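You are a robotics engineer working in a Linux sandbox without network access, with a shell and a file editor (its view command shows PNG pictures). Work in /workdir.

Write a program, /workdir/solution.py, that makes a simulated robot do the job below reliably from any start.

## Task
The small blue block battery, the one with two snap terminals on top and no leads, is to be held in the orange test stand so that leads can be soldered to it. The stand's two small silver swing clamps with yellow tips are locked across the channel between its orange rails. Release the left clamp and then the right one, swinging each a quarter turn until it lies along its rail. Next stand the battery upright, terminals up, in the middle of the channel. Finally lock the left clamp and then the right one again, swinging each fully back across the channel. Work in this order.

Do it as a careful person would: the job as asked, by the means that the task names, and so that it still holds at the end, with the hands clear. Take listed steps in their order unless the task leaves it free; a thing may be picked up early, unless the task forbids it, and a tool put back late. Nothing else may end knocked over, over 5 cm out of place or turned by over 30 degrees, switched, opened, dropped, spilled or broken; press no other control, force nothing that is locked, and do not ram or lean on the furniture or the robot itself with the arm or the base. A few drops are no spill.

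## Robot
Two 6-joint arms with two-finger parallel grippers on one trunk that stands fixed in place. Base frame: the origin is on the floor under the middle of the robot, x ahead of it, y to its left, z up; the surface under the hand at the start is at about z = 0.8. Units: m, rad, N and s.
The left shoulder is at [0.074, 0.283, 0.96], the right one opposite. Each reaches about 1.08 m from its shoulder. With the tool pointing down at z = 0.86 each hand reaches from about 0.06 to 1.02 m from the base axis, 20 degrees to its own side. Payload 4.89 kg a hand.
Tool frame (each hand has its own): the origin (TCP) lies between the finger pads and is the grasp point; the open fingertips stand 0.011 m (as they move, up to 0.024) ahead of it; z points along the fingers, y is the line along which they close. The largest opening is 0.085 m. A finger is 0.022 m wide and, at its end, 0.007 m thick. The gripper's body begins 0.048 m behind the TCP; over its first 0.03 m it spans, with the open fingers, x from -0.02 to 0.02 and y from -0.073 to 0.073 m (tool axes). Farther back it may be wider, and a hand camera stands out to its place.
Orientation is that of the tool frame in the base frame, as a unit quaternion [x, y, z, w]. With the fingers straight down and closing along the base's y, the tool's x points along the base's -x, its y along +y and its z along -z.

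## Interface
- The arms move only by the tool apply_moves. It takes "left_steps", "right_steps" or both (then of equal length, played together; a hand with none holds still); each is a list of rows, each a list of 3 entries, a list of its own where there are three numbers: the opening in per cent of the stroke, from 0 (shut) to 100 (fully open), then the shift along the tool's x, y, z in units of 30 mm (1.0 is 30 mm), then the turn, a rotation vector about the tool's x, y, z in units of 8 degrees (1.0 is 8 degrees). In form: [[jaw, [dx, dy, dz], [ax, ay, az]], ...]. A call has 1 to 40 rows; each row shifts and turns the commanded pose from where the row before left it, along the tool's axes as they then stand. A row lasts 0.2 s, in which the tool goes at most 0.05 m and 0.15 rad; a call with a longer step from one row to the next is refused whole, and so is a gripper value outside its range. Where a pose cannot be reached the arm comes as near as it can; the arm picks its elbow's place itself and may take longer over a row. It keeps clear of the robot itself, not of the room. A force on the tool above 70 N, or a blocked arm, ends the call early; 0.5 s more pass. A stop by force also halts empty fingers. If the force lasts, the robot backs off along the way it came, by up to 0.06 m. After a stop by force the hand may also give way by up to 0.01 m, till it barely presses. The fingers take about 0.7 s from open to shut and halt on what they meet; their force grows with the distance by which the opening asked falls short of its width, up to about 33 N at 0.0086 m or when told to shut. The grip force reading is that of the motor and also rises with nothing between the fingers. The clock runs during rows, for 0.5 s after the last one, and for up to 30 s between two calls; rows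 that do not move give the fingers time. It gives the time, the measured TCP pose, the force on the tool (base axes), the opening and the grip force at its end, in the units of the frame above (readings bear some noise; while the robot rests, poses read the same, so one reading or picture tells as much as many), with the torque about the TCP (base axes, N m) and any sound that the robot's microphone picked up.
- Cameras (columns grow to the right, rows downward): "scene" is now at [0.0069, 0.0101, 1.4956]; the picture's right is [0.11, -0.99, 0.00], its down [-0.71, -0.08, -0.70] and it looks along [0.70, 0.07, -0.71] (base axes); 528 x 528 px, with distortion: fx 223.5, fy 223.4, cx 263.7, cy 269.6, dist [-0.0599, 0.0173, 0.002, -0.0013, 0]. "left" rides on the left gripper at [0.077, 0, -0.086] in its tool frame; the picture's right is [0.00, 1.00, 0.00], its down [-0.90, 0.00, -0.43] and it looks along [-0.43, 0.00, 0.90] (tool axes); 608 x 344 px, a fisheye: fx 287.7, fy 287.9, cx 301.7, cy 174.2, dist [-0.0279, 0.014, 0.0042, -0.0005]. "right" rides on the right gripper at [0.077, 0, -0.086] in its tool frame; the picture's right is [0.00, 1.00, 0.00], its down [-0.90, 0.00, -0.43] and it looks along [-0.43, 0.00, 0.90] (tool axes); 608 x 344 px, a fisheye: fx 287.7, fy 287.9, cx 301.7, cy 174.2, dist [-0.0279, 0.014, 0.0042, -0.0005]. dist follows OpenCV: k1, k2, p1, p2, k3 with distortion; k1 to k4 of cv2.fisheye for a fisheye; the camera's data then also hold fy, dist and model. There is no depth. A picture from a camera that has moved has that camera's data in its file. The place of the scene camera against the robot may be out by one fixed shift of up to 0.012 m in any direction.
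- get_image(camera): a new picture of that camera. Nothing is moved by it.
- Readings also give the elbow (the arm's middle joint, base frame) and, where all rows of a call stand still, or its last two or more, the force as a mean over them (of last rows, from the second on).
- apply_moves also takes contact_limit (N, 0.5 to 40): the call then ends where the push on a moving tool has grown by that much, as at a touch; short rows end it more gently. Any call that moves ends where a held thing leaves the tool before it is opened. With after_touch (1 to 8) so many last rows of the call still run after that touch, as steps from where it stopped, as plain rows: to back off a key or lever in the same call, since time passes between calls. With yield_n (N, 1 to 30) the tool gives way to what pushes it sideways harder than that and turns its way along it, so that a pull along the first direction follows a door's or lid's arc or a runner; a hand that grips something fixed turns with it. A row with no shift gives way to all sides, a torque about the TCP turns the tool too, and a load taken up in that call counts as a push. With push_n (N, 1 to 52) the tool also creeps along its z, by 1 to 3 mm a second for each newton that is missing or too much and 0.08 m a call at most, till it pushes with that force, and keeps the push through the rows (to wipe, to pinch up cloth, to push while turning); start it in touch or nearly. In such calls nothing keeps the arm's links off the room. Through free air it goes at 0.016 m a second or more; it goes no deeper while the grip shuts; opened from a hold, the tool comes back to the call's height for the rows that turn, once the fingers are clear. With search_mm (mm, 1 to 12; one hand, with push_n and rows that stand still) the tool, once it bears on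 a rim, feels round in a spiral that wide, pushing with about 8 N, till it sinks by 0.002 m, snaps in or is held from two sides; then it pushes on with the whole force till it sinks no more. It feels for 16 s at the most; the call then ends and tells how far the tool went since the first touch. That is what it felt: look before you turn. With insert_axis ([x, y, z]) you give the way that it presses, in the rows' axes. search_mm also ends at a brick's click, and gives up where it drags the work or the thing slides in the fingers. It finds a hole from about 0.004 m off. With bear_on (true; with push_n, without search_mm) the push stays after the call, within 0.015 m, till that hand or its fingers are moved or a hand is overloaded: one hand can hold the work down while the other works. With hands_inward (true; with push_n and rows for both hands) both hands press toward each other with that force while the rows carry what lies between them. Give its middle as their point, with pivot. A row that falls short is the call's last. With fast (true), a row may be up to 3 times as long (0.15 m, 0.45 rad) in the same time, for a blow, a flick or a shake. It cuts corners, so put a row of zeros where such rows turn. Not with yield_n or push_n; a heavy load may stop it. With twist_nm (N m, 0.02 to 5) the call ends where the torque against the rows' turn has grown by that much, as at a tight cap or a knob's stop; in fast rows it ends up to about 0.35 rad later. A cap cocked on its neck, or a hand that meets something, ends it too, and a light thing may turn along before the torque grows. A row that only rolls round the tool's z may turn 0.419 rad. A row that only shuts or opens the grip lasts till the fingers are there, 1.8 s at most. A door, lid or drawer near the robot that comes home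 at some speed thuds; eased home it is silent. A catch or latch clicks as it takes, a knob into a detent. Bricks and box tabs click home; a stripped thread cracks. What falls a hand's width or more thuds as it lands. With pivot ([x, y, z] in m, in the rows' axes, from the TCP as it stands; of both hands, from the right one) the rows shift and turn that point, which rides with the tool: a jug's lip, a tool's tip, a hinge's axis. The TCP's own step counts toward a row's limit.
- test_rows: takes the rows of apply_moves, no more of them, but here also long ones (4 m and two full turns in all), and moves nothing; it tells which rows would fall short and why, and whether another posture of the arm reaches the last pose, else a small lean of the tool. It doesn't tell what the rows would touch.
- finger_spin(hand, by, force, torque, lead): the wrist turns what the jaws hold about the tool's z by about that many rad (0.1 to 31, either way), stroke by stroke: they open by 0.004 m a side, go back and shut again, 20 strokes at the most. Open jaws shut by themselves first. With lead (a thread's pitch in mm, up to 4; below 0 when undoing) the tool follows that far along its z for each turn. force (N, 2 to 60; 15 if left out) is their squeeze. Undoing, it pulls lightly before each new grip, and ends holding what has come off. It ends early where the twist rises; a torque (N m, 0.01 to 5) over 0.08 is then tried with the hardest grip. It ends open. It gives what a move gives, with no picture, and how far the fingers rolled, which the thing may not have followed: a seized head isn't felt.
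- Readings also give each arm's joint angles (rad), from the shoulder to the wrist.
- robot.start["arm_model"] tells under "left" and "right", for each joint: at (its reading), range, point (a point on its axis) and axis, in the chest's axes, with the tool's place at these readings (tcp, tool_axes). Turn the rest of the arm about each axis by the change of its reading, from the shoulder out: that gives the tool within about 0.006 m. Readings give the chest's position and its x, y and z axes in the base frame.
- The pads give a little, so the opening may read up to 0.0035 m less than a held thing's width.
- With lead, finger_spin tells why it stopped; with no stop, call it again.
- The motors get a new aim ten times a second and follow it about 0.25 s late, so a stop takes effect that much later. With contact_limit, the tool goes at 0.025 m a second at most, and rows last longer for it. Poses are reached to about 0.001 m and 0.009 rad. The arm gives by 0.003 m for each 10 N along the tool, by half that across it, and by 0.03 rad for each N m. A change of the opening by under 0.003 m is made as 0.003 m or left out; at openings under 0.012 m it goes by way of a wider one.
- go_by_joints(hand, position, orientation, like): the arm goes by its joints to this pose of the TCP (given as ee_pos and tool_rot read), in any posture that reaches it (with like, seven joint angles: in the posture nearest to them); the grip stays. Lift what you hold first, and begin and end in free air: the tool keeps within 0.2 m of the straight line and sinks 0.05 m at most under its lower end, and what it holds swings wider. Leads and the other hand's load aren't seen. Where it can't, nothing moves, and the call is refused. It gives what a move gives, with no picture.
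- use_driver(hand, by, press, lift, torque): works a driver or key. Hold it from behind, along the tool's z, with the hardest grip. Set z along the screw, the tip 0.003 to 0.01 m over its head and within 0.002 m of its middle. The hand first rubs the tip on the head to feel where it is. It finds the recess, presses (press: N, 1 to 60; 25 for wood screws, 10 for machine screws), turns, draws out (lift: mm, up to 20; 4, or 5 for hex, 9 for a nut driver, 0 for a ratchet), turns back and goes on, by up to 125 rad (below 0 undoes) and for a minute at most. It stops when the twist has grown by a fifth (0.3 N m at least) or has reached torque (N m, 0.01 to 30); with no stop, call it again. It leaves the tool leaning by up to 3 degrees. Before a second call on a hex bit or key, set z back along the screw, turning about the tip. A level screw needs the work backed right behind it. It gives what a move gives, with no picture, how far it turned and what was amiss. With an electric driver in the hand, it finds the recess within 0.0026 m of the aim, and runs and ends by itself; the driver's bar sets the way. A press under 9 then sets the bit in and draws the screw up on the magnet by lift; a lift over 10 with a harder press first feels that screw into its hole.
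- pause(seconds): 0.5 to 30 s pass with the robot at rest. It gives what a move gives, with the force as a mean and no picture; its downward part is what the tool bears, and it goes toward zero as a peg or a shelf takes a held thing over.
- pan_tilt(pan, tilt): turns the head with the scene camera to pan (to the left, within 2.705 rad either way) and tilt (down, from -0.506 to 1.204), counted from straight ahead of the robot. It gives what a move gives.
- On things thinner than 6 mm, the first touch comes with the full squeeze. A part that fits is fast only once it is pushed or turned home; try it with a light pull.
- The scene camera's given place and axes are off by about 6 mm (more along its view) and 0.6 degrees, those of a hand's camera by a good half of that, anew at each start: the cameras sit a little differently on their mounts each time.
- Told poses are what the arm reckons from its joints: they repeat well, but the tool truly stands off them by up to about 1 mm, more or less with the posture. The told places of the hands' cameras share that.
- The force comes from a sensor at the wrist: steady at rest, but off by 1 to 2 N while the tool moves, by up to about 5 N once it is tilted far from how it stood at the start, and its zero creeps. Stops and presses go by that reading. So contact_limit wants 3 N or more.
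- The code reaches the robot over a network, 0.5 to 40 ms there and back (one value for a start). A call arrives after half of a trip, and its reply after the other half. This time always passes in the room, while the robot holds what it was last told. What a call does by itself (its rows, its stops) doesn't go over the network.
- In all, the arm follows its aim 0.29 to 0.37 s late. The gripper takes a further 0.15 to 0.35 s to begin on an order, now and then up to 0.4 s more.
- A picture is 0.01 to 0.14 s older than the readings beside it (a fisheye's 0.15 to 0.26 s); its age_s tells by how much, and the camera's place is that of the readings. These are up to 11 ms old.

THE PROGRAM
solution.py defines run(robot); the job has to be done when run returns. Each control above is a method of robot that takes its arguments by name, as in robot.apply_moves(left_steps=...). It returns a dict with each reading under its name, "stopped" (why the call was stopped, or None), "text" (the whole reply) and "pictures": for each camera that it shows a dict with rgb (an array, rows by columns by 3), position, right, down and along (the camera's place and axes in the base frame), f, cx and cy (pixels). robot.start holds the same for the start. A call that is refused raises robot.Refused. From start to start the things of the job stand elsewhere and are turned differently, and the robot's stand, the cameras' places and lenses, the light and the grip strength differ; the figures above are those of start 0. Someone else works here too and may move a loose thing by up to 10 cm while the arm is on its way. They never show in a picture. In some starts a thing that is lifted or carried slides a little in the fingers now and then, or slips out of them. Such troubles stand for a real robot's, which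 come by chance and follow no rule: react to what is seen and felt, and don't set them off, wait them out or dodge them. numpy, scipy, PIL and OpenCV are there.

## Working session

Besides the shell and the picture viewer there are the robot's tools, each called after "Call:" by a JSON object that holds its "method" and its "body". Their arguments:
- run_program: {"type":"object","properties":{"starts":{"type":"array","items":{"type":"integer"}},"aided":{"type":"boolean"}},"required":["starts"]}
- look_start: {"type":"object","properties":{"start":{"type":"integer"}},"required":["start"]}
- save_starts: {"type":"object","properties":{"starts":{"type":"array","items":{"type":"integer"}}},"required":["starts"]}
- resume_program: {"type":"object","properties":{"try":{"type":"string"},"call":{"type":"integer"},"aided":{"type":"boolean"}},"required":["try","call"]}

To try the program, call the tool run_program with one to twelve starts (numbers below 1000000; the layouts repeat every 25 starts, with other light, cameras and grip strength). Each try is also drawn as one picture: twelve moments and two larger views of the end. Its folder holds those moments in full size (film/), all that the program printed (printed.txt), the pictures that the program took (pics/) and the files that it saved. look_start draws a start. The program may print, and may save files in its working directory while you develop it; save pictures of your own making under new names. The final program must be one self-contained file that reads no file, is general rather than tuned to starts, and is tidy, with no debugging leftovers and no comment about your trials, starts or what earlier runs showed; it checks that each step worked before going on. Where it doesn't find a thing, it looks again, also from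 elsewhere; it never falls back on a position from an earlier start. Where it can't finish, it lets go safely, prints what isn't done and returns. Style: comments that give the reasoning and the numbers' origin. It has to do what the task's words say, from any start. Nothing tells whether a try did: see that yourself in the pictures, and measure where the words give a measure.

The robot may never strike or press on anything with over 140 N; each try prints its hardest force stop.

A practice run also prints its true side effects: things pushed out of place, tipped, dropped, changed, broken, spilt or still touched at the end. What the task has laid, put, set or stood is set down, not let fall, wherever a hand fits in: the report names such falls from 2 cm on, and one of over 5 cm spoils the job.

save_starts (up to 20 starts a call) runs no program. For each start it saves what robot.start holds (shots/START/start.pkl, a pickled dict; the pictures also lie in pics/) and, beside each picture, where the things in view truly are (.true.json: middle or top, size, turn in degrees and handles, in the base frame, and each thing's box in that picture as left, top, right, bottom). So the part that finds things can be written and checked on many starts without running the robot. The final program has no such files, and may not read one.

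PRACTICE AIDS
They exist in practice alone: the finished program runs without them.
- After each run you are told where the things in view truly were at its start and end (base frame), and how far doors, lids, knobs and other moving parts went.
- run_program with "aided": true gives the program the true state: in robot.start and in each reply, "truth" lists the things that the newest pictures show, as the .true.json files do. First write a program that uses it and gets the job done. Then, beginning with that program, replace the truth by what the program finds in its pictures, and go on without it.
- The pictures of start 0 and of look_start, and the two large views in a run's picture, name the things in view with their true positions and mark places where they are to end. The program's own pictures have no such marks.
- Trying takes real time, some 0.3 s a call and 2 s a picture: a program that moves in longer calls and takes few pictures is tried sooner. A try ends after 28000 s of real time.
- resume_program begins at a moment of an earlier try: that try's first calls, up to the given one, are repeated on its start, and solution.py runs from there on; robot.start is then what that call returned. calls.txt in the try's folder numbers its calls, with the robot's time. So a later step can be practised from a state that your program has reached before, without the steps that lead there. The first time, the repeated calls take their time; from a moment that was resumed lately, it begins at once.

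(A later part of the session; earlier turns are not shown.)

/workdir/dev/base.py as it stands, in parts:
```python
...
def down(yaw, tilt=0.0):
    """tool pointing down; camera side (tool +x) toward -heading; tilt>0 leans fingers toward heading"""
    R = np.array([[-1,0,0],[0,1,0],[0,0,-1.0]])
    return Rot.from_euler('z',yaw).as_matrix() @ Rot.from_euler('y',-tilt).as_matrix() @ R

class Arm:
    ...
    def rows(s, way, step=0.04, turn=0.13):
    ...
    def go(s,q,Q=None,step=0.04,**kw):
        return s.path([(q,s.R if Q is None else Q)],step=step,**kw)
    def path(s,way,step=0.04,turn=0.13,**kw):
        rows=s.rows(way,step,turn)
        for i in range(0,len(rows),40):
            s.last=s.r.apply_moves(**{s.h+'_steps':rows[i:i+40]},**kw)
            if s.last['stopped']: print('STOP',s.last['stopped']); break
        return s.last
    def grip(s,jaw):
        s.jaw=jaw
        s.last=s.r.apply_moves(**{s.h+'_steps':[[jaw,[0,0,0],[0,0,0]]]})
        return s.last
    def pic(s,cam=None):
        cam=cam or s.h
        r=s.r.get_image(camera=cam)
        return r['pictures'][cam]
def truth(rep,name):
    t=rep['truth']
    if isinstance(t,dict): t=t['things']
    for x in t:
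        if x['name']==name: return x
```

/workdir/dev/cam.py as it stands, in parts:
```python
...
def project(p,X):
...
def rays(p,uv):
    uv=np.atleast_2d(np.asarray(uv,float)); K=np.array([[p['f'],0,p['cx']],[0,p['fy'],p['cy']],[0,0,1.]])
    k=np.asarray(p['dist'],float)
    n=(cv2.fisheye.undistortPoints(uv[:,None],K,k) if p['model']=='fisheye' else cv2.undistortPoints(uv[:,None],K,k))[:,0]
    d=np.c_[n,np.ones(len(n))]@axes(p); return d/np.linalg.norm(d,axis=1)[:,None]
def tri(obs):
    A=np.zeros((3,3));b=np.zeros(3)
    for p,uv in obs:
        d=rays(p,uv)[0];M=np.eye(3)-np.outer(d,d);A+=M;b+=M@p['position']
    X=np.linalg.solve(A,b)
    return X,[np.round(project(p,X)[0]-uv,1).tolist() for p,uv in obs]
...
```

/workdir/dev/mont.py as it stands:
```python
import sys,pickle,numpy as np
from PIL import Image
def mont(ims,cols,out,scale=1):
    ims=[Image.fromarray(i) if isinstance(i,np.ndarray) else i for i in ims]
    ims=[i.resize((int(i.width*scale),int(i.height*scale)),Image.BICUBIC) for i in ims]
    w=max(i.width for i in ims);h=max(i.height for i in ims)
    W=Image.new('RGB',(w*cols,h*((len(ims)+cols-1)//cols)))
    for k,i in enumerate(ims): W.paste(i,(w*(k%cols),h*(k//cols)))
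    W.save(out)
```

```bash
cd /workdir/dev; cat > kin.py <<'E'
import numpy as np
from scipy.spatial.transform import Rotation as Rot
def rot(axis,a):
    x,y,z=axis; K=np.array([[0,-z,y],[z,0,-x],[-y,x,0]])
    return np.eye(3)+np.sin(a)*K+(1-np.cos(a))*K@K
class Chain:
    def __init__(s,start,hand):
        m=start['arm_model'][hand]; C=np.array(start['chest axes']).T; o=np.array(start['chest position'])
        s.idx=[i for i in range(7) if np.linalg.norm(m['axis'][i])>.5]
        s.at=np.array(m['at'])[s.idx]; s.range=np.array(m['range'])[s.idx]
        s.pt=np.array(m['point'])[s.idx]@C.T+o; s.ax=np.array(m['axis'])[s.idx]@C.T; s.ax/=np.linalg.norm(s.ax,axis=1)[:,None]
        s.tcp=C@m['tcp']+o; s.R=C@np.array(m['tool_axes']).T
    def fk(s,q):
        R=np.eye(3);t=np.zeros(3);P=[];A=[]
        for p,a,d in zip(s.pt,s.ax,q-s.at):
            P.append(R@p+t);A.append(R@a)
            r=rot(a,d); t=t+R@(p-r@p); R=R@r
        return R@s.tcp+t,R@s.R,np.array(P),np.array(A)
    def ik(s,p,R,q):
        q=q.copy()
        for i in range(60):
            x,Q,P,A=s.fk(q); e=np.r_[p-x,0.3*Rot.from_matrix(R@Q.T).as_rotvec()]
            if np.linalg.norm(e)<2e-4: return q
            J=np.r_[np.cross(A,x-P).T,0.3*A.T]
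            d=J.T@np.linalg.solve(J@J.T+1e-4*np.eye(6),e)
            q=np.clip(q+d*min(1,0.4/np.abs(d).max()),*s.range.T)
        return None
E
cat > t2.py <<'E'
from kin import *; from base import down; import pickle,json
for st in range(25):
    d=pickle.load(open(f'../shots/{st}/start.pkl','rb'))
    T={t['name']:t for c in ['scene','left','right'] for t in json.load(open(f'../shots/{st}/pics/000_{c}.true.json'))['things']}
    c=np.array(T['test stand channel']['top']); yaw=np.radians(T['test stand channel']['yaw']+90)
    S=Rot.from_euler('z',yaw).as_matrix()
    out=[]
    for h in ('left','right'):
        ch=Chain(d,h); res=[]
        for tip,roll,back in (([0,0,.035],0,0),([.032,-.038,.008],np.pi/2,.024),([.032,-.038,.04],np.pi/2,.024),([-.005,.04,.008],np.pi/2,.024)):
            for t in range(0,70,3):
                R=down(yaw,np.radians(t))@Rot.from_euler('z',-roll).as_matrix()
                q=ch.ik(c+S@tip-back*R[:,2],R,ch.at)
                if q is not None and q[2]>0.3: break
            res.append(t)
        out.append((h,res,np.round(ch.pt[0],3).tolist()))
    print(st,c[:2],out)
E
python3 t2.py
```

```text
0 [0.78 0.19] [('left', [0, 0, 0, 0], [0.06, 0.42, 0.96]), ('right', [15, 12, 15, 21], [0.06, -0.42, 0.96])]
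1 [ 0.83 -0.06] [('left', [3, 15, 15, 0], [0.06, 0.42, 0.96]), ('right', [0, 0, 0, 0], [0.06, -0.42, 0.96])]
2 [0.78 0.09] [('left', [0, 0, 0, 0], [0.06, 0.42, 0.96]), ('right', [0, 0, 0, 0], [0.06, -0.42, 0.96])]
3 [ 0.39 -1.18] [('left', [69, 69, 69, 69], [0.06, 0.42, 0.96]), ('right', [0, 0, 0, 0], [0.06, -0.42, 0.96])]
4 [ 0.88 -0.01] [('left', [6, 18, 21, 3], [0.06, 0.42, 0.96]), ('right', [6, 6, 9, 9], [0.06, -0.42, 0.96])]
5 [0.83 0.04] [('left', [0, 3, 3, 0], [0.06, 0.42, 0.96]), ('right', [0, 3, 3, 3], [0.06, -0.42, 0.96])]
6 [ 0.68 -0.01] [('left', [0, 0, 0, 0], [0.06, 0.42, 0.96]), ('right', [0, 0, 0, 0], [0.06, -0.42, 0.96])]
7 [0.78 0.09] [('left', [0, 0, 0, 0], [0.06, 0.42, 0.96]), ('right', [0, 0, 0, 0], [0.06, -0.42, 0.96])]
8 [0.98 0.09] [('left', [21, 30, 30, 15], [0.06, 0.42, 0.96]), ('right', [69, 51, 51, 69], [0.06, -0.42, 0.96])]
9 [ 0.73 -0.26] [('left', [18, 36, 39, 6], [0.06, 0.42, 0.96]), ('right', [0, 0, 0, 0], [0.06, -0.42, 0.96])]
10 [0.83 0.14] [('left', [0, 0, 0, 0], [0.06, 0.42, 0.96]), ('right', [15, 15, 15, 21], [0.06, -0.42, 0.96])]
11 [ 0.68 -0.01] [('left', [0, 0, 0, 0], [0.06, 0.42, 0.96]), ('right', [0, 0, 0, 0], [0.06, -0.42, 0.96])]
12 [0.68 0.09] [('left', [0, 0, 0, 0], [0.06, 0.42, 0.96]), ('right', [0, 0, 0, 0], [0.06, -0.42, 0.96])]
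13 [0.78 0.09] [('left', [0, 0, 0, 0], [0.06, 0.42, 0.96]), ('right', [0, 0, 0, 0], [0.06, -0.42, 0.96])]
14 [0.83 0.04] [('left', [0, 3, 3, 0], [0.06, 0.42, 0.96]), ('right', [0, 3, 3, 3], [0.06, -0.42, 0.96])]
15 [0.68 0.04] [('left', [0, 0, 0, 0], [0.06, 0.42, 0.96]), ('right', [0, 0, 0, 0], [0.06, -0.42, 0.96])]
16 [ 0.83 -0.06] [('left', [3, 15, 15, 0], [0.06, 0.42, 0.96]), ('right', [0, 0, 0, 0], [0.06, -0.42, 0.96])]
17 [0.73 0.04] [('left', [0, 0, 0, 0], [0.06, 0.42, 0.96]), ('right', [0, 0, 0, 0], [0.06, -0.42, 0.96])]
18 [ 0.98 -0.31] [('left', [69, 69, 69, 69], [0.06, 0.42, 0.96]), ('right', [6, 12, 12, 6], [0.06, -0.42, 0.96])]
19 [0.93 0.14] [('left', [3, 12, 15, 0], [0.06, 0.42, 0.96]), ('right', [48, 42, 42, 57], [0.06, -0.42, 0.96])]
20 [0.98 0.09] [('left', [21, 30, 30, 15], [0.06, 0.42, 0.96]), ('right', [69, 51, 51, 69], [0.06, -0.42, 0.96])]
21 [0.771 0.969] [('left', [0, 9, 9, 0], [0.06, 0.42, 0.96]), ('right', [69, 69, 69, 69], [0.06, -0.42, 0.96])]
22 [0.88 0.09] [('left', [0, 6, 9, 0], [0.06, 0.42, 0.96]), ('right', [18, 18, 21, 21], [0.06, -0.42, 0.96])]
23 [ 0.73 -0.26] [('left', [18, 36, 39, 6], [0.06, 0.42, 0.96]), ('right', [0, 0, 0, 0], [0.06, -0.42, 0.96])]
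24 [ 0.88 -0.01] [('left', [6, 18, 21, 3], [0.06, 0.42, 0.96]), ('right', [6, 6, 9, 9], [0.06, -0.42, 0.96])]
```

```bash
cd /workdir; cat dev/base.py > solution.py; cat >> solution.py <<'E'
def run(robot):
    a=Arm(robot,'left'); b=Arm(robot,'right')
    pics=[]
    a.jaw=0
    a.go([0.5,0.15,1.0],down(np.pi/2))
    b.last=a.last
    b.go([0.5,-0.15,1.1],down(np.pi/2))
    b.go([0.5,-0.02,1.04],down(np.pi/2,np.radians(64.5)))
    b.go([0.5,0.02,1.06],down(np.pi/2,np.radians(64.5)))
    def snap():
        r=robot.pause(seconds=0.5)
        p=b.pic(); p['tcp']=a.p; p['R']=a.R; p['w']=r['left_gripper_width']; pics.append(p)
    snap()
    a.last=b.last
    a.grip(20); snap()
    a.grip(45); snap()
    a.grip(100); snap()
    a.grip(0)
    a.go([0.5,0.15,1.0],down(0)); snap()
    b.last=a.last
    b.go([0.5,-0.2,1.1],down(0,0.9)); pics.append(b.pic())
    b.go([0.55,-0.0,1.0],down(0,0.9)); pics.append(b.pic())
    pickle.dump(pics,open('pics.pkl','wb'))
E
```

```text
(no output)
```

Call:
{"method": "run_program", "body": {"starts": [0], "aided": true}}

```text
start 0: the program ran to its end; ended at 29 s after 23 calls; force stops 0; side effects: none; picture: runs/005_start0/film.png
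truly, at the start (base frame, m): left stand clamp middle [0.769, 0.211, 0.848], turned to 90.0 degrees (shut 0.0, open 90.0); right stand clamp middle [0.791, 0.168, 0.848], turned to 90.0 degrees (shut 0.0, open 90.0); block battery middle [0.344, 0.102, 0.824], turned 62.0 degrees; test stand channel top [0.78, 0.19, 0.84], turned -90.0 degrees; first motor bell middle [0.643, -0.091, 0.815], turned to -0.0 degrees (shut 0.0, open 360.0); first brushless motor middle [0.663, -0.09, 0.817], turned -85.0 degrees; motor lead middle [0.658, -0.08, 0.814]; motor lead middle [0.654, -0.071, 0.812]; motor lead middle [0.649, -0.068, 0.809]; second motor bell middle [0.648, -0.156, 0.815], turned to -0.5 degrees (shut 0.0, open 360.0); second brushless motor middle [0.667, -0.15, 0.816], turned -71.0 degrees; servo horn middle [0.601, 0.376, 0.84], turned to -31.0 degrees (shut -60.0, open 60.0); third motor bell middle [0.641, -0.214, 0.815], turned to -0.0 degrees (shut 0.0, open 360.0); third brushless motor middle [0.66, -0.212, 0.816], turned -85.0 degrees; motor lead middle [0.645, -0.226, 0.808]; motor lead middle [0.643, -0.22, 0.804]
truly, at the end (base frame, m): left stand clamp middle [0.769, 0.211, 0.848], turned to 90.0 degrees (shut 0.0, open 90.0); right stand clamp middle [0.791, 0.168, 0.848], turned to 90.0 degrees (shut 0.0, open 90.0); block battery middle [0.344, 0.102, 0.824], turned 62.0 degrees; test stand channel top [0.78, 0.19, 0.84], turned -90.0 degrees; tester power key middle [0.597, 0.136, 0.823], slid to -0.0 (shut 0.0, open 0.002); throttle knob middle [0.617, 0.173, 0.829], turned to 0.0 degrees (shut 0.0, open 240.0); servo tester middle [0.61, 0.16, 0.815], turned -90.0 degrees; first propeller nut middle [0.616, -0.094, 0.813], turned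 -85.0 degrees; first motor phase a bullet plug middle [0.647, -0.012, 0.803], turned -47.0 degrees; first propeller washer middle [0.621, -0.094, 0.813], turned -85.0 degrees; first motor phase c bullet plug middle [0.646, -0.043, 0.803], turned 76.0 degrees; first motor phase b bullet plug middle [0.657, -0.017, 0.803], turned -42.0 degrees; motor lead middle [0.649, -0.068, 0.809]; motor lead middle [0.654, -0.071, 0.812]; first motor bell middle [0.643, -0.091, 0.815], turned to -0.0 degrees (shut 0.0, open 360.0); motor lead middle [0.658, -0.08, 0.814]
truly, parts that move: left stand clamp turns from 0 (shut) to 90 (open) degrees: 90 at the start, 90 to 90 on the way, 90 at the end; right stand clamp turns from 0 (shut) to 90 (open) degrees: 90 at the start, 90 to 90 on the way, 90 at the end; first motor bell turns from 0 (shut) to 360 (open) degrees: -0 at the start, -0 to -0 on the way, -0 at the end; second motor bell turns from 0 (shut) to 360 (open) degrees: -0.5 at the start, -0.5 to -0.5 on the way, -0.5 at the end; servo horn turns from -60 (shut) to 60 (open) degrees: -31 at the start, -31 to -31 on the way, -31 at the end; third motor bell turns from 0 (shut) to 360 (open) degrees: -0 at the start, -0 to -0 on the way, -0 at the end; tester power key slides from 0 (shut) to 2 (open) mm: -0 at the start, -0 to -0 on the way, -0 at the end; throttle knob turns from 0 (shut) to 240 (open) degrees: 0 at the start, 0 to 0 on the way, 0 at the end
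```

```bash
cd /workdir/dev; cat > t3.py <<'E'
from mont import *; from cam import *
P=pickle.load(open('../runs/005_start0/pics.pkl','rb'))
ims=[]
for i,p in enumerate(P[:5]):
    R=p['R']; ax=R[:,1] if i<4 else R[:,0]
    a,z=np.meshgrid(np.arange(-100,100,.4),np.arange(-160,50,.4))
    X=p['tcp']+a[...,None]*1e-3*ax+z[...,None]*1e-3*R[:,2]
    uv=project(p,X.reshape(-1,3)).reshape(*a.shape,2).astype(np.float32)
    im=cv2.remap(p['rgb'],uv[...,0],uv[...,1],cv2.INTER_CUBIC)
    im=(255*(im/255.)**.6).astype(np.uint8)
    for k in range(0,500,25): im[::3,k]=(255,0,0) if k==250 else (0,160,255)
    for k in range(0,525,25): im[k,::3]=(255,0,0) if k==400 else (0,160,255)
    ims.append(im); print(p['w'])
mont(ims+[P[5]['rgb']],3,'/tmp/m.png')
E
python3 t3.py
```

```text
0.0
0.0168
0.0379
0.0852
0.0
```

View /tmp/m.png

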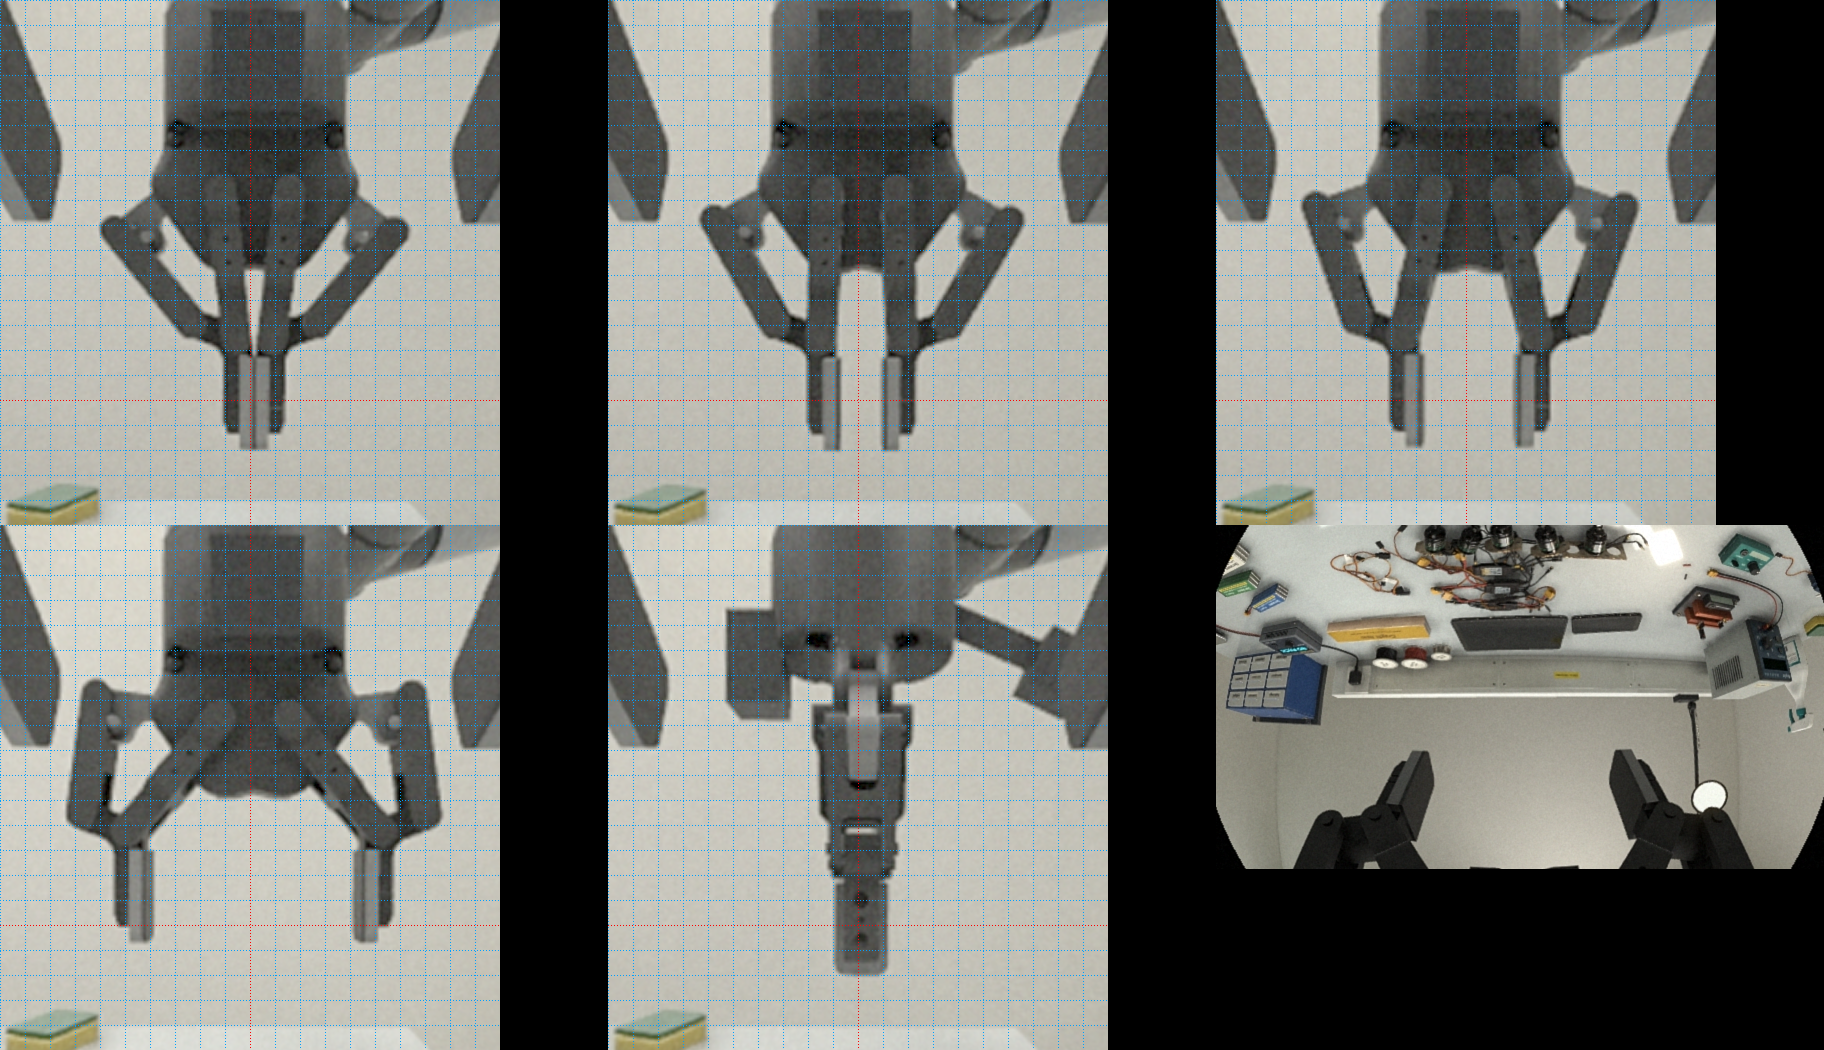

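```bash
cd /workdir; cat dev/base.py > solution.py; cat >> solution.py <<'E'
def run(robot):
    ch=truth(robot.start,'test stand channel'); c=np.array(ch['top'])
    a=Arm(robot,'left'); a.jaw=0
    tilt=np.radians(33 if c[0]>0.95 else 0)
    R=down(0,tilt)@Rot.from_euler('z',-np.pi/2).as_matrix()
    def tcp(u,v,z):
        return c+np.array([u+0.009*np.tan(tilt),v,z+0.007*np.sin(tilt)])-0.024*R[:,2]
    def state(tag):
        r=robot.get_image(camera='left')
        print(tag,[ (truth(r,n) or {}).get('now') for n in ('left stand clamp','right stand clamp')],'F',a.last['left_ft_force'],'p',np.round((a.p+0.024*a.R[:,2]-c)*1000,1),a.last['left_joint angles'][3])
    a.go(tcp(-0.03,0,0.12),R)
    for piv,ang,sg in (((-.021,.0215),0,1),((.021,-.0215),180,1),((-.021,.0215),90,-1),((.021,-.0215),270,-1)):
        A=np.array([np.cos(np.radians(ang)),np.sin(np.radians(ang))]); B=sg*np.array([-A[1],A[0]])
        P=lambda x,y,z=0.008: tcp(*(np.array(piv)+x*A+y*B),z)
        a.go(P(.019,-.021,.035),R); a.go(P(.019,-.021),R,step=0.005,contact_limit=5); state('down')
        a.go(P(.019,-.0145),R,step=0.003); state('touch')
        for t in (-20,0,20,35):
            t=np.radians(t); a.go(P(.024*np.cos(t),.024*np.sin(t)),R,step=0.003); state(round(np.degrees(t)))
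        a.go(P(.020,.019),R,step=0.003); state('pre')
        a.go(P(.008,.019),R,step=0.0005,contact_limit=6); print(a.last['text'][:200] if a.last['stopped'] else 'no stop'); state('end')
        a.go(P(.021,.019),R,step=0.003); state('back')
        a.go(P(.021,.019,.035),R); state('up')
E
```

```text
(no output)
```

Call:
{"method": "run_program", "body": {"starts": [0,8], "aided": true}}

```text
start 0: the program ran to its end; ended at 73 s after 85 calls; force stops 0; side effects: none; picture: runs/006_start0/film.png
truly, at the start (base frame, m): left stand clamp middle [0.769, 0.211, 0.848], turned to 90.0 degrees (shut 0.0, open 90.0); right stand clamp middle [0.791, 0.168, 0.848], turned to 90.0 degrees (shut 0.0, open 90.0); block battery middle [0.344, 0.102, 0.824], turned 62.0 degrees; test stand channel top [0.78, 0.19, 0.84], turned -90.0 degrees; first motor bell middle [0.643, -0.091, 0.815], turned to -0.0 degrees (shut 0.0, open 360.0); first brushless motor middle [0.663, -0.09, 0.817], turned -85.0 degrees; motor lead middle [0.658, -0.08, 0.814]; motor lead middle [0.654, -0.071, 0.812]; motor lead middle [0.649, -0.068, 0.809]; second motor bell middle [0.648, -0.156, 0.815], turned to -0.5 degrees (shut 0.0, open 360.0); second brushless motor middle [0.667, -0.15, 0.816], turned -71.0 degrees; servo horn middle [0.601, 0.376, 0.84], turned to -31.0 degrees (shut -60.0, open 60.0); third motor bell middle [0.641, -0.214, 0.815], turned to -0.0 degrees (shut 0.0, open 360.0); third brushless motor middle [0.66, -0.212, 0.816], turned -85.0 degrees; motor lead middle [0.645, -0.226, 0.808]; motor lead middle [0.643, -0.22, 0.804]
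truly, at the end (base frame, m): left stand clamp middle [0.769, 0.211, 0.848], turned to 90.0 degrees (shut 0.0, open 90.0); right stand clamp middle [0.791, 0.168, 0.848], turned to 90.0 degrees (shut 0.0, open 90.0); block battery middle [0.344, 0.102, 0.824], turned 62.0 degrees; test stand channel top [0.78, 0.19, 0.84], turned -90.0 degrees; tachometer power key middle [0.74, 0.166, 0.834], slid to -0.0 (shut 0.0, open 0.002); insulation offcut middle [0.71, 0.095, 0.802], turned 20.0 degrees; supply lead socket middle [0.682, 0.138, 0.804], turned 0.0 degrees; insulation offcut middle [0.68, 0.08, 0.802], turned -70.0 degrees; throttle knob middle [0.617, 0.173, 0.829], turned to 0.0 degrees (shut 0.0, open 240.0); supply lead middle [0.707, 0.293, 0.805]; servo tester middle [0.61, 0.16, 0.815], turned -90.0 degrees; tester power key middle [0.597, 0.136, 0.823], slid to -0.0 (shut 0.0, open 0.002); supply lead middle [0.701, 0.306, 0.805]; mobile phone middle [0.904, 0.004, 0.804], turned 104.0 degrees; first motor phase b bullet plug middle [0.657, -0.017, 0.803], turned -42.0 degrees; first motor phase a bullet plug middle [0.647, -0.012, 0.803], turned -47.0 degrees
truly, parts that move: left stand clamp turns from 0 (shut) to 90 (open) degrees: 90 at the start, -0 to 90 on the way, 90 at the end; right stand clamp turns from 0 (shut) to 90 (open) degrees: 90 at the start, -0 to 90 on the way, 90 at the end; first motor bell turns from 0 (shut) to 360 (open) degrees: -0 at the start, -0 to -0 on the way, -0 at the end; second motor bell turns from 0 (shut) to 360 (open) degrees: -0.5 at the start, -0.5 to -0.5 on the way, -0.5 at the end; servo horn turns from -60 (shut) to 60 (open) degrees: -31 at the start, -31 to -31 on the way, -31 at the end; third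 motor bell turns from 0 (shut) to 360 (open) degrees: -0 at the start, -0 to -0 on the way, -0 at the end; tachometer power key slides from 0 (shut) to 2 (open) mm: -0 at the start, -0 to -0 on the way, -0 at the end; throttle knob turns from 0 (shut) to 240 (open) degrees: 0 at the start, 0 to 0 on the way, 0 at the end
anged by as much as was asked; the commanded pose now lies on the row's line, as far along as the tool got
clock: 34.8
left_ee_pos: [0.7885, 0.1491, 0.8715]
left_tool_rot: [-0.705, 0.71, -0.003, 0.001]
left_ft_force: [-1.4, 0.1, 0.4]
left_wrist_torque: [-0.02, -0.07, 0.01]
left_gripper_width: 0.0
left_fing
end [-0.0, -0.0] F [-1.4, 0.1, 0.4] p [  8.6 -41.    7.5] 1.168
back [-0.0, -0.0] F [0.2, 0.6, -0.3] p [  0.2 -40.5   8. ] 1.196
up [-0.0, -0.0] F [0.0, 0.4, -0.2] p [  0.1 -40.2  35.1] 1.166
down [-0.0, -0.0] F [-0.1, -0.2, 0.7] p [-41.6  40.6   8. ] 1.456
touch [-0.0, -0.0] F [-0.3, 0.5, 0.1] p [-36.5  40.6   7.9] 1.426
-20 [17.0, -0.0] F [-0.4, -0.2, -0.2] p [-29.   44.1   8.1] 1.415
0 [38.6, -0.0] F [-0.6, 0.0, 0.3] p [-20.7  45.1   8. ] 1.386
20 [53.2, -0.0] F [-0.7, 0.9, 0.7] p [-13.1  44.4   8.3] 1.347
35 [70.1, -0.0] F [-0.4, 1.5, 0.0] p [-6.5 41.3  7.7] 1.325
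pre [71.3, -0.0] F [0.1, -0.1, -0.4] p [-2.5 41.5  7.8] 1.312
STOP stopped in row 21 (left hand): the force on the tool changed by as much as was asked; the commanded pose now lies on the row's line, as far along as the tool got
clock: 53.4
left_ee_pos: [0.778, 0.224, 0.8722]
left_tool_rot: [0.707, -0.707, 0.001, 0.0]
left_ft_force: [-0.2, 1.2, 0.0]
left_wrist_torque: [0.0, -0.01, 0.0]
left_gripper_width: 0.0
left_finger_forc
end [90.0, -0.0] F [-0.2, 1.2, 0.0] p [-2.  34.   8.2] 1.304
back [90.0, -0.0] F [-0.1, 0.2, -0.2] p [-1.8 42.4  7.8] 1.312
up [90.0, -0.0] F [0.3, 0.4, -0.7] p [-2.5 42.2 34.3] 1.278
down [90.0, -0.0] F [-0.1, 0.3, 0.0] p [ 42.4 -40.7   8.4] 1.018
touch [90.0, -0.0] F [0.3, 0.3, -0.4] p [ 36.  -41.4   8. ] 1.047
-20 [90.0, 19.9] F [0.0, 0.4, 0.3] p [ 28.8 -43.7   8.4] 1.059
0 [90.0, 39.6] F [0.3, 0.1, 0.1] p [ 21.2 -45.    7.5] 1.108
20 [90.0, 53.4] F [0.3, 0.2, 0.6] p [ 12.6 -44.8   8. ] 1.131
35 [90.0, 68.2] F [0.2, -0.5, 0.0] p [  7.3 -41.1   8.5] 1.175
pre [90.0, 69.1] F [-0.2, 0.4, 0.0] p [  1.4 -41.4   7.7] 1.187
STOP stopped in row 21 (left hand): the force on the tool changed by as much as was asked; the commanded pose now lies on the row's line, as far along as the tool got
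clock: 70.4
left_ee_pos: [0.7817, 0.1566, 0.872]
left_tool_rot: [0.707, -0.707, -0.001, 0.001]
left_ft_force: [0.6, -0.4, 0.2]
left_wrist_torque: [-0.05, 0.06, 0.01]
left_gripper_width: 0.0
left_finge
end [90.0, 90.0] F [0.6, -0.4, 0.2] p [  1.6 -33.4   8. ] 1.197
back [90.0, 90.0] F [0.4, 0.5, 0.0] p [  2.5 -42.6   7.9] 1.189
up [90.0, 90.0] F [-0.4, 0.3, 0.3] p [  2.4 -42.2  34.5] 1.152

start 8: the program ran to its end; ended at 74 s after 85 calls; force stops 0; side effects: none; picture: runs/006_start8/film.png
truly, at the start (base frame, m): right stand clamp middle [0.991, 0.068, 0.848], turned to 90.0 degrees (shut 0.0, open 90.0); block battery middle [0.744, -0.087, 0.824], turned 75.0 degrees; test stand channel top [0.98, 0.09, 0.84], turned -90.0 degrees; servo horn middle [0.801, 0.276, 0.84], turned to -31.0 degrees (shut -60.0, open 60.0); servo middle [0.795, 0.27, 0.819], turned -90.0 degrees; first motor bell middle [0.843, -0.192, 0.815], turned to -0.0 degrees (shut 0.0, open 360.0); tester power key middle [0.797, 0.036, 0.823], slid to -0.0 (shut 0.0, open 0.002); motor lead middle [0.849, -0.168, 0.809]; servo lead middle [0.803, 0.196, 0.801]; motor lead middle [0.854, -0.171, 0.812]; motor lead middle [0.858, -0.18, 0.814]; first brushless motor middle [0.863, -0.19, 0.817], turned -85.0 degrees; second motor bell middle [0.848, -0.256, 0.815], turned to -0.5 degrees (shut 0.0, open 360.0); third motor phase a bullet plug middle [0.8, -0.335, 0.803], turned 82.0 degrees; third motor phase b bullet plug middle [0.804, -0.351, 0.805], turned 93.0 degrees; second brushless motor middle [0.867, -0.25, 0.816], turned -71.0 degrees
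truly, at the end (base frame, m): right stand clamp middle [0.991, 0.068, 0.848], turned to 90.0 degrees (shut 0.0, open 90.0); block battery middle [0.744, -0.087, 0.824], turned 75.0 degrees; test stand channel top [0.98, 0.09, 0.84], turned -90.0 degrees; tachometer power key middle [0.94, 0.066, 0.834], slid to -0.0 (shut 0.0, open 0.002); insulation offcut middle [0.91, -0.005, 0.802], turned 20.0 degrees; supply lead socket middle [0.882, 0.038, 0.804], turned 0.0 degrees; insulation offcut middle [0.88, -0.02, 0.802], turned -70.0 degrees; throttle knob middle [0.817, 0.073, 0.829], turned to 0.0 degrees (shut 0.0, open 240.0); supply lead middle [0.907, 0.193, 0.805]; servo tester middle [0.81, 0.06, 0.815], turned -90.0 degrees; supply lead middle [0.901, 0.206, 0.805]; mobile phone middle [1.104, -0.096, 0.804], turned 104.0 degrees; servo plug middle [0.79, 0.133, 0.801], turned 180.0 degrees; servo lead middle [0.803, 0.196, 0.801]; motor lead middle [0.854, -0.171, 0.812]; motor lead middle [0.849, -0.168, 0.809]
truly, parts that move: right stand clamp turns from 0 (shut) to 90 (open) degrees: 90 at the start, -0 to 90 on the way, 90 at the end; servo horn turns from -60 (shut) to 60 (open) degrees: -31 at the start, -31 to -31 on the way, -31 at the end; first motor bell turns from 0 (shut) to 360 (open) degrees: -0 at the start, -0 to -0 on the way, -0 at the end; tester power key slides from 0 (shut) to 2 (open) mm: -0 at the start, -0 to -0 on the way, -0 at the end; second motor bell turns from 0 (shut) to 360 (open) degrees: -0.5 at the start, -0.5 to -0.5 on the way, -0.5 at the end; tachometer power key slides from 0 (shut) to 2 (open) mm: -0 at the start, -0 to -0 on the way, -0 at the end; throttle knob turns from 0 (shut) to 240 (open) degrees: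 0 at the start, 0 to 0 on the way, 0 at the end; voltage knob turns from 0 (shut) to 240 (open) degrees: 0 at the start, 0 to 0 on the way, 0 at the end
as asked; the commanded pose now lies on the row's line, as far along as the tool got
clock: 36.0
left_ee_pos: [0.9833, 0.0502, 0.8721]
left_tool_rot: [-0.678, 0.679, -0.197, 0.202]
left_ft_force: [-2.0, -0.8, -1.1]
left_wrist_torque: [0.07, -0.08, 0.08]
left_gripper_width: 0.0
left_fi
end [None, -0.0] F [-2.0, -0.8, -1.1] p [ 16.3 -39.6  11.9] 0.59
back [None, -0.0] F [0.1, -0.8, -0.9] p [  6.3 -41.2  11.7] 0.677
up [None, -0.0] F [-0.7, -0.6, -1.1] p [  6.1 -40.4  38.8] 0.651
down [-0.0, -0.0] F [-0.1, -0.5, -0.8] p [-36.2  40.8  12. ] 1.084
touch [-0.0, -0.0] F [-0.7, -0.9, -0.9] p [-30.   40.4  11.3] 1.054
-20 [11.4, -0.0] F [-2.2, -1.1, -0.8] p [-23.6  43.9  12.1] 1.03
0 [40.8, -0.0] F [-1.2, -0.5, -1.2] p [-15.   46.2  12.2] 0.991
20 [61.3, -0.0] F [-0.5, 0.6, -0.5] p [-6.6 43.6 11.6] 0.948
35 [71.4, -0.0] F [0.2, 0.1, -1.1] p [-1.3 40.6 11.9] 0.915
pre [71.5, -0.0] F [0.0, -0.4, -0.9] p [ 3.8 41.1 12.2] 0.888
STOP stopped in row 23 (left hand): the force on the tool changed by as much as was asked; the commanded pose now lies on the row's line, as far along as the tool got
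clock: 53.7
left_ee_pos: [0.9711, 0.1236, 0.8718]
left_tool_rot: [0.68, -0.676, 0.199, -0.203]
left_ft_force: [0.3, 0.4, -0.7]
left_wrist_torque: [0.05, -0.05, 0.04]
left_gripper_width: 0.0
left_finge
end [90.0, -0.0] F [0.3, 0.4, -0.7] p [ 4.2 33.8 11.7] 0.867
back [90.0, -0.0] F [0.4, -0.5, -0.7] p [ 3.5 42.3 12.2] 0.892
up [90.0, -0.0] F [0.1, -0.2, -0.8] p [ 3.4 42.5 38.3] 0.873
down [None, -0.0] F [0.3, -0.6, -0.5] p [ 48.3 -41.2  12. ] 0.257
touch [None, -0.0] F [0.2, -0.3, -0.5] p [ 41.4 -39.8  11.8] 0.342
-20 [None, 18.2] F [1.4, -0.6, 0.7] p [ 35.5 -44.8  12.3] 0.412
0 [None, 41.0] F [0.6, -0.7, -1.0] p [ 26.1 -45.8  10.7] 0.485
20 [None, 51.8] F [0.7, -0.1, -0.8] p [ 19.1 -43.9  12.3] 0.567
35 [None, 68.4] F [0.9, -2.0, -0.7] p [ 13.8 -40.6  11.3] 0.611
pre [None, 70.0] F [0.4, -0.5, -1.1] p [  6.9 -41.5  12.4] 0.663
STOP stopped in row 24 (left hand): the force on the tool changed by as much as was asked; the commanded pose now lies on the row's line, as far along as the tool got
clock: 71.8
left_ee_pos: [0.9738, 0.0564, 0.8723]
left_tool_rot: [0.679, -0.676, 0.203, -0.2]
left_ft_force: [-0.1, -1.3, -0.9]
left_wrist_torque: [0.03, -0.09, 0.03]
left_gripper_width: 0.0
left_fing
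end [None, 90.0] F [-0.1, -1.3, -0.9] p [  6.9 -33.7  12.2] 0.689
back [None, 90.0] F [0.1, -0.2, -0.8] p [  7.6 -42.1  11.2] 0.651
up [None, 90.0] F [0.5, -0.3, -1.1] p [  8.1 -42.7  39.1] 0.628
```

```bash
cd /workdir; grep -E "^(down|touch|end|pre) " runs/006_start0/printed.txt | head -8; grep -E "^(down|touch|end|pre) " runs/006_start8/printed.txt | head -8; head -12 runs/006_start0/calls.txt | cut -c1-200; cd dev; python3 -c "
from mont import *; import glob
f=sorted(glob.glob('../runs/006_start8/pics/*_left.png'))[1:]
g=sorted(glob.glob('../runs/006_start0/pics/*_left.png'))[1:]
print(len(f))
mont([Image.open(x).crop((150,40,458,344)) for x in [g[7],g[9],g[17],g[19],g[29],f[7],f[9],f[19],f[30],f[39]]],5,'/tmp/m.png',1.2)
"
```

```text
down [90.0, 90.0] F [0.0, 0.3, 0.1] p [-2.   0.4  8. ] 1.264
touch [90.0, 90.0] F [-0.1, -0.5, -0.1] p [-2.   6.8  7.8] 1.262
pre [15.5, 90.0] F [0.0, -0.8, -0.1] p [-0.9 40.4  7.6] 1.306
end [-0.0, 90.0] F [0.5, 0.8, 0.2] p [-7.8 40.3  8. ] 1.33
down [-0.0, 90.0] F [0.4, 0.1, 0.2] p [2.5 0.1 8.2] 1.25
touch [-0.0, 90.0] F [0.1, 0.3, 0.2] p [ 2.1 -6.9  7.6] 1.237
pre [-0.0, 19.8] F [0.4, 0.2, -0.3] p [  1.2 -40.7   7.6] 1.189
end [-0.0, -0.0] F [-1.4, 0.1, 0.4] p [  8.6 -41.    7.5] 1.168
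down [90.0, 90.0] F [0.1, -0.4, -0.2] p [ 3.5  0.7 11.7] 0.801
touch [90.0, 90.0] F [0.2, -1.1, -0.4] p [ 3.5  6.6 12. ] 0.805
pre [14.5, 90.0] F [0.0, -0.9, -1.0] p [ 4.8 40.6 12. ] 0.878
end [-0.0, 90.0] F [1.2, -0.4, -0.8] p [-2.2 40.9 12.9] 0.922
down [-0.0, 90.0] F [-0.5, -0.5, 0.2] p [ 7.7 -0.9 11.8] 0.775
touch [None, 90.0] F [0.2, -0.3, -1.2] p [ 7.7 -6.5 11.9] 0.754
pre [None, 22.4] F [-0.2, -0.2, -0.8] p [  6.8 -40.   11.8] 0.661
end [None, -0.0] F [-2.0, -0.8, -1.1] p [ 16.3 -39.6  11.9] 0.59
1 3.4 s apply_moves
2 4.6 s apply_moves
3 6.4 s apply_moves
4 6.4 s get_image
5 7.7 s apply_moves
6 7.7 s get_image
7 8.9 s apply_moves
8 8.9 s get_image
9 10.5 s apply_moves
10 10.5 s get_image
11 11.5 s apply_moves
12 11.5 s get_image
40
```

View /tmp/m.png

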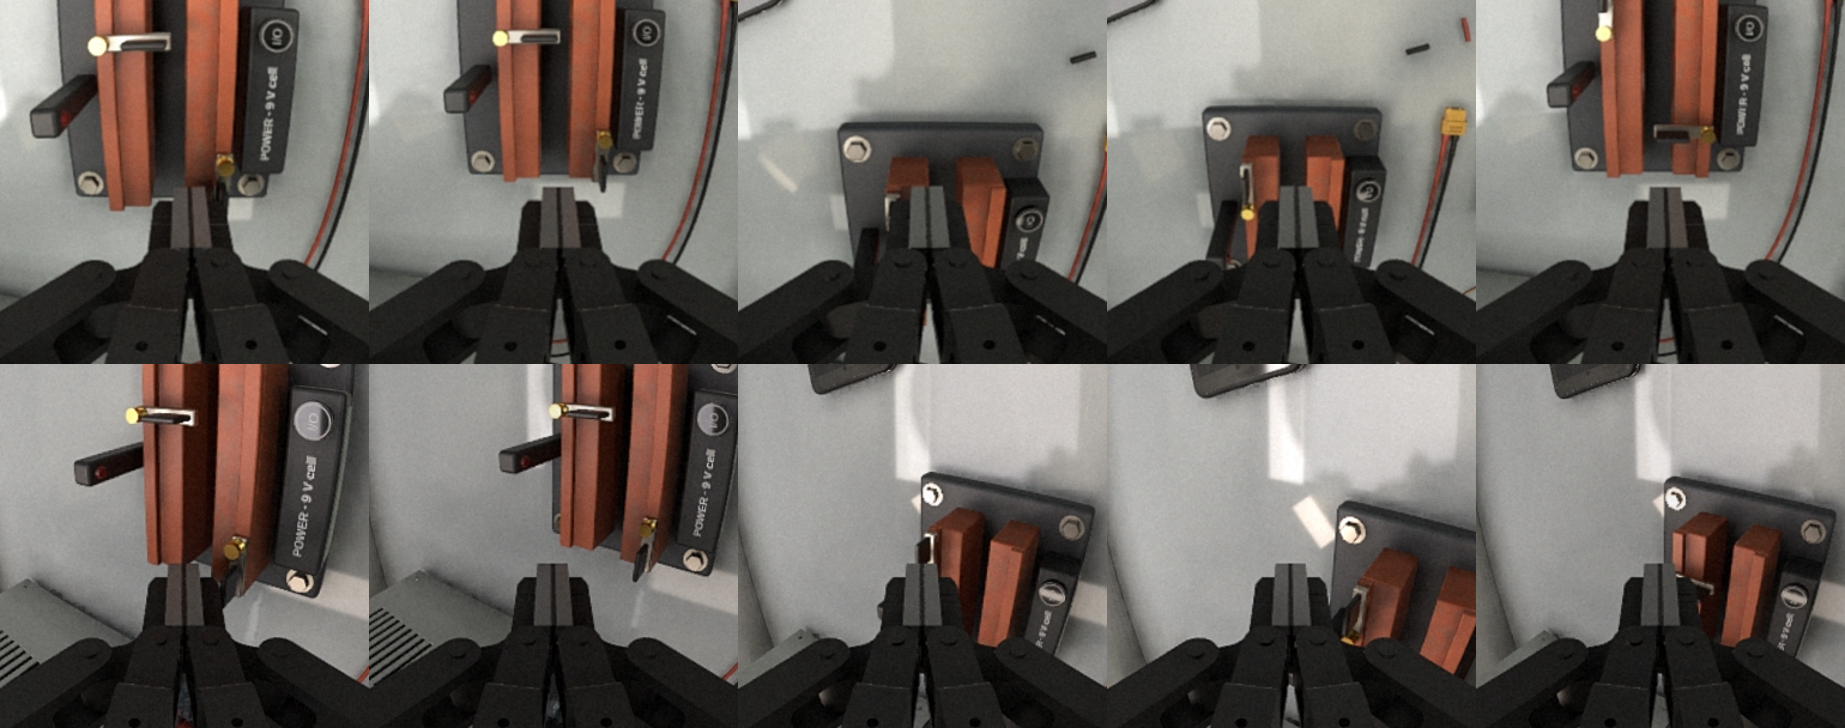

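```bash
cd /workdir/dev; cat > t4.py <<'E'
from cam import *; import pickle
S={0:(.78,.19),1:(.83,-.06),2:(.78,.09),4:(.88,-.01),5:(.83,.04),6:(.68,-.01),7:(.78,.09),8:(.98,.09)}
def o(X,Y):
    k=int(X//528)+3*int(Y//528); p=dict(pickle.load(open(f'../shots/{k}/start.pkl','rb'))['pictures']['scene'])
    p['position']=p['position']-np.r_[S[k],0]
    return p,np.array([X%528,Y%528],float)
for n,l in {'lamp':[(209,134),(713,161),(1308,120),(777,606),(1200,652),(160,1145),(784,1187),(1300,1208)],
 'supply top front right':[(211,222),(726,258),(1299,209),(777,704),(1223,752),(184,1270),(779,1280),(1295,1280)],
 'bench front left':[(75,337),(577,450),(1193,338),(647,836),(1083,922),(30,1489),(634,1400),(1191,1378)],
 'bottle top':[(1243,171),(1246,1248)]}.items():
    X,e=tri([o(*q) for q in l]); print(n,np.round(X,3),np.abs(e).max())
for q in [(560,298),(1090,735),(620,665)]:
    p,uv=o(*q); d=rays(p,uv)[0]; print('skirting',np.round(p['position']+d*(0.05-p['position'][2])/d[2],2))
E
python3 t4.py
```

```text
lamp [0.213 0.15  1.239] 6.4
supply top front right [0.019 0.141 0.952] 6.1
bench front left [-0.506  0.467  0.818] 24.1
bottle top [0.419 0.584 0.921] 1.3
skirting [1.06 1.6  0.05]
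skirting [2.01 1.92 0.05]
skirting [2.4  2.55 0.05]
```

```bash
cd /workdir; (cat dev/base.py; cat dev/kin.py) > solution.py; cat >> solution.py <<'E'
def tool(h,t=0,roll=0): return down(h,t)@Rot.from_euler('z',-roll).as_matrix()
def run(robot):
    LOG=[]
    try: job(robot,LOG)
    finally: pickle.dump(LOG,open('log.pkl','wb'))
def job(robot,LOG):
    ch=truth(robot.start,'test stand channel'); c=np.array(ch['top']); H=np.radians(ch['yaw']+90); H=(H+np.pi)%(2*np.pi)-np.pi
    S=Rot.from_euler('z',H).as_matrix()
    chains={h:Chain(robot.start,h) for h in ('left','right')}
    hand=min(chains,key=lambda h:np.linalg.norm((chains[h].pt[0]-c)[:2])); K=chains[hand]
    other='left' if hand=='right' else 'right'
    a=Arm(robot,hand); b=Arm(robot,other)
    b.path([(np.r_[b.p[:2],1.18],b.R),([0.4,0.42 if other=='left' else -0.42,1.18],down(0))]); a.last=b.last
    def ok(p,R):
        q=K.ik(p,R,K.at); return q is not None and q[2]>0.3
    def least(f,t0=0):
        for t in np.radians(np.arange(t0,60,3)):
            if all(ok(p,R) for p,R in f(t)): return t
    def snap(tag,cam=None):
        cam=cam or hand
        r=robot.get_image(camera=cam); p=r['pictures'][cam]
        T=[t for t in r['truth'] if t['name'] in('block battery','left stand clamp','right stand clamp')]
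        LOG.append(dict(tag=tag,pic=p,truth=T,tcp=a.p,R=a.R,w=r[hand+'_gripper_width'],c=c,H=H)); 
        return r
    def view(x,h,t,roll,d):
        R=tool(h,t,roll); ray=R@np.array([-np.sin(.25),0,np.cos(.25)])
        return x-d*ray-R@[.077,0,-.086],R
    def look(tag,x,h,roll,d,t0=0,extra=0):
        t=least(lambda t:[view(x,h,t,roll,d)],t0)+extra
        a.go(*view(x,h,t,roll,d)); a.last=robot.pause(seconds=.5); return snap(tag)
    look('far',c,H,0,.26)
    look('s0',c,H,0,.18,extra=.35); look('s1',c,H,-1.0,.18); look('s2',c,H,np.pi/2,.17)
    def swing(piv,ang,sg):
        a.jaw=0
        A=np.array([np.cos(np.radians(ang)),np.sin(np.radians(ang))]); B=sg*np.array([-A[1],A[0]])
        def P(x,y,z,t):
            R=tool(H,t,np.pi/2); u,v=np.array(piv)+x*A+y*B
            return c+S@[u+0.009*np.tan(t),v,z+0.007*np.sin(t)]-0.024*R[:,2],R
        arc=[(.019,-.021),(.019,-.0145)]+[(.024*np.cos(t),.024*np.sin(t)) for t in np.radians([-20,0,20,35])]+[(.020,.019)]
        t=least(lambda t:[P(x,y,z,t) for x,y in arc+[(.008,.019)] for z in (.008,.06)])
        a.go(*P(*arc[0],.065,t)); a.go(*P(*arc[0],.025,t)); a.go(*P(*arc[0],.008,t),step=.003,contact_limit=5)
        a.path([P(*q,.008,t) for q in arc[1:]],step=.003)
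        r=a.r.apply_moves(**{hand+'_steps':a.rows([P(.007,.019,.008,t)],.0005)},contact_limit=6); a.last=r
        print('swing',hand,round(np.degrees(t)),bool(r['stopped']),np.round((a.p-P(0,.019,.008,t)[0])@S[:,:2]@A*1000,1))
        a.path([P(.021,.019,.008,t),P(.021,.019,.065,t)],step=.01)
    swing((-.021,.0215),0,1); look('relL',c,H,np.pi/2,.19)
    swing((.021,-.0215),180,1); look('relR',c,H,np.pi/2,.19)
    tp=least(lambda t:[(c+[0,0,z]-.012*tool(H,t)[:,2],tool(H,t)) for z in (.035,.09)])
    bt=truth(robot.start,'block battery'); a.jaw=100
    r=snap('scene','scene'); bt=truth(r,'block battery') or bt
    for attempt in range(3):
        x=np.array(bt['centre']); az=np.arctan2(*(x-K.pt[0])[1::-1])
        r=look('bfar',x,az,0,.28); bt=truth(r,'block battery'); x=np.array(bt['centre']); print('bat',bt)
        if bt['tilt']>5: return
        h=az+(np.radians(bt['yaw'])-az+np.pi/2)%np.pi-np.pi/2
        r=look('bnear',x,h,0,.18); bt=truth(r,'block battery'); print('bat',bt['centre'],bt['yaw'])
        if np.linalg.norm(bt['centre']-x)>.003: continue
        R=tool(h,tp); g=np.r_[x[:2],.835]-.012*R[:,2]
        a.jaw=55; a.go(g+[0,0,.045],R); a.last=robot.pause(seconds=.5); r=snap('above'); bt=truth(r,'block battery'); print('bat',bt['centre'],bt['yaw'])
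        if np.linalg.norm(bt['centre']-x)>.003: continue
        a.go(g,R,step=.005,contact_limit=5); r=snap('around'); bt=truth(r,'block battery'); print('bat',bt['centre'],bt['yaw'])
        a.grip(0); snap('shut')
        def held(tag):
            a.last=robot.pause(seconds=.5); r=snap(tag); bt=truth(r,'block battery')
            print(tag,r['clock'],r[hand+'_gripper_width'],r[hand+'_finger_force'],bt and (np.round(a.R.T@(bt['centre']-a.p)*1000),bt['tilt'],bt['centre']),[l for l in r['text'].split('\n') if 'sound' in l])
            return r[hand+'_gripper_width']>.01
        held('held0')
        a.go(g+[0,0,.085],R,step=.02)
        if not held('held1'): continue
        R=tool(H,tp); g=c+[0,0,.035]-.012*R[:,2]
        a.go(g+[0,0,.045],R,step=.025)
        if not held('held2'): continue
        a.go(g+[0,0,.006],R,step=.01)
        if not held('held3'): continue
        a.go(g-[0,0,.006],R,step=.0005,contact_limit=4); print('down',np.round((a.p-g)*1000,1),a.last[hand+'_ft_force'])
        a.grip(40); a.go(g+[0,0,.05],R,step=.01); break
    else: return
    r=look('placed',c+[0,0,.02],H,0,.18); print(truth(r,'block battery'))
    look('placed2',c+[0,0,.02],H,np.pi/2,.19)
    swing((-.021,.0215),90,-1); look('lockL',c,H,0,.2)
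    swing((.021,-.0215),270,-1); r=look('lockR',c,H,0,.2); print(truth(r,'block battery'))
E
```

```text
(no output)
```

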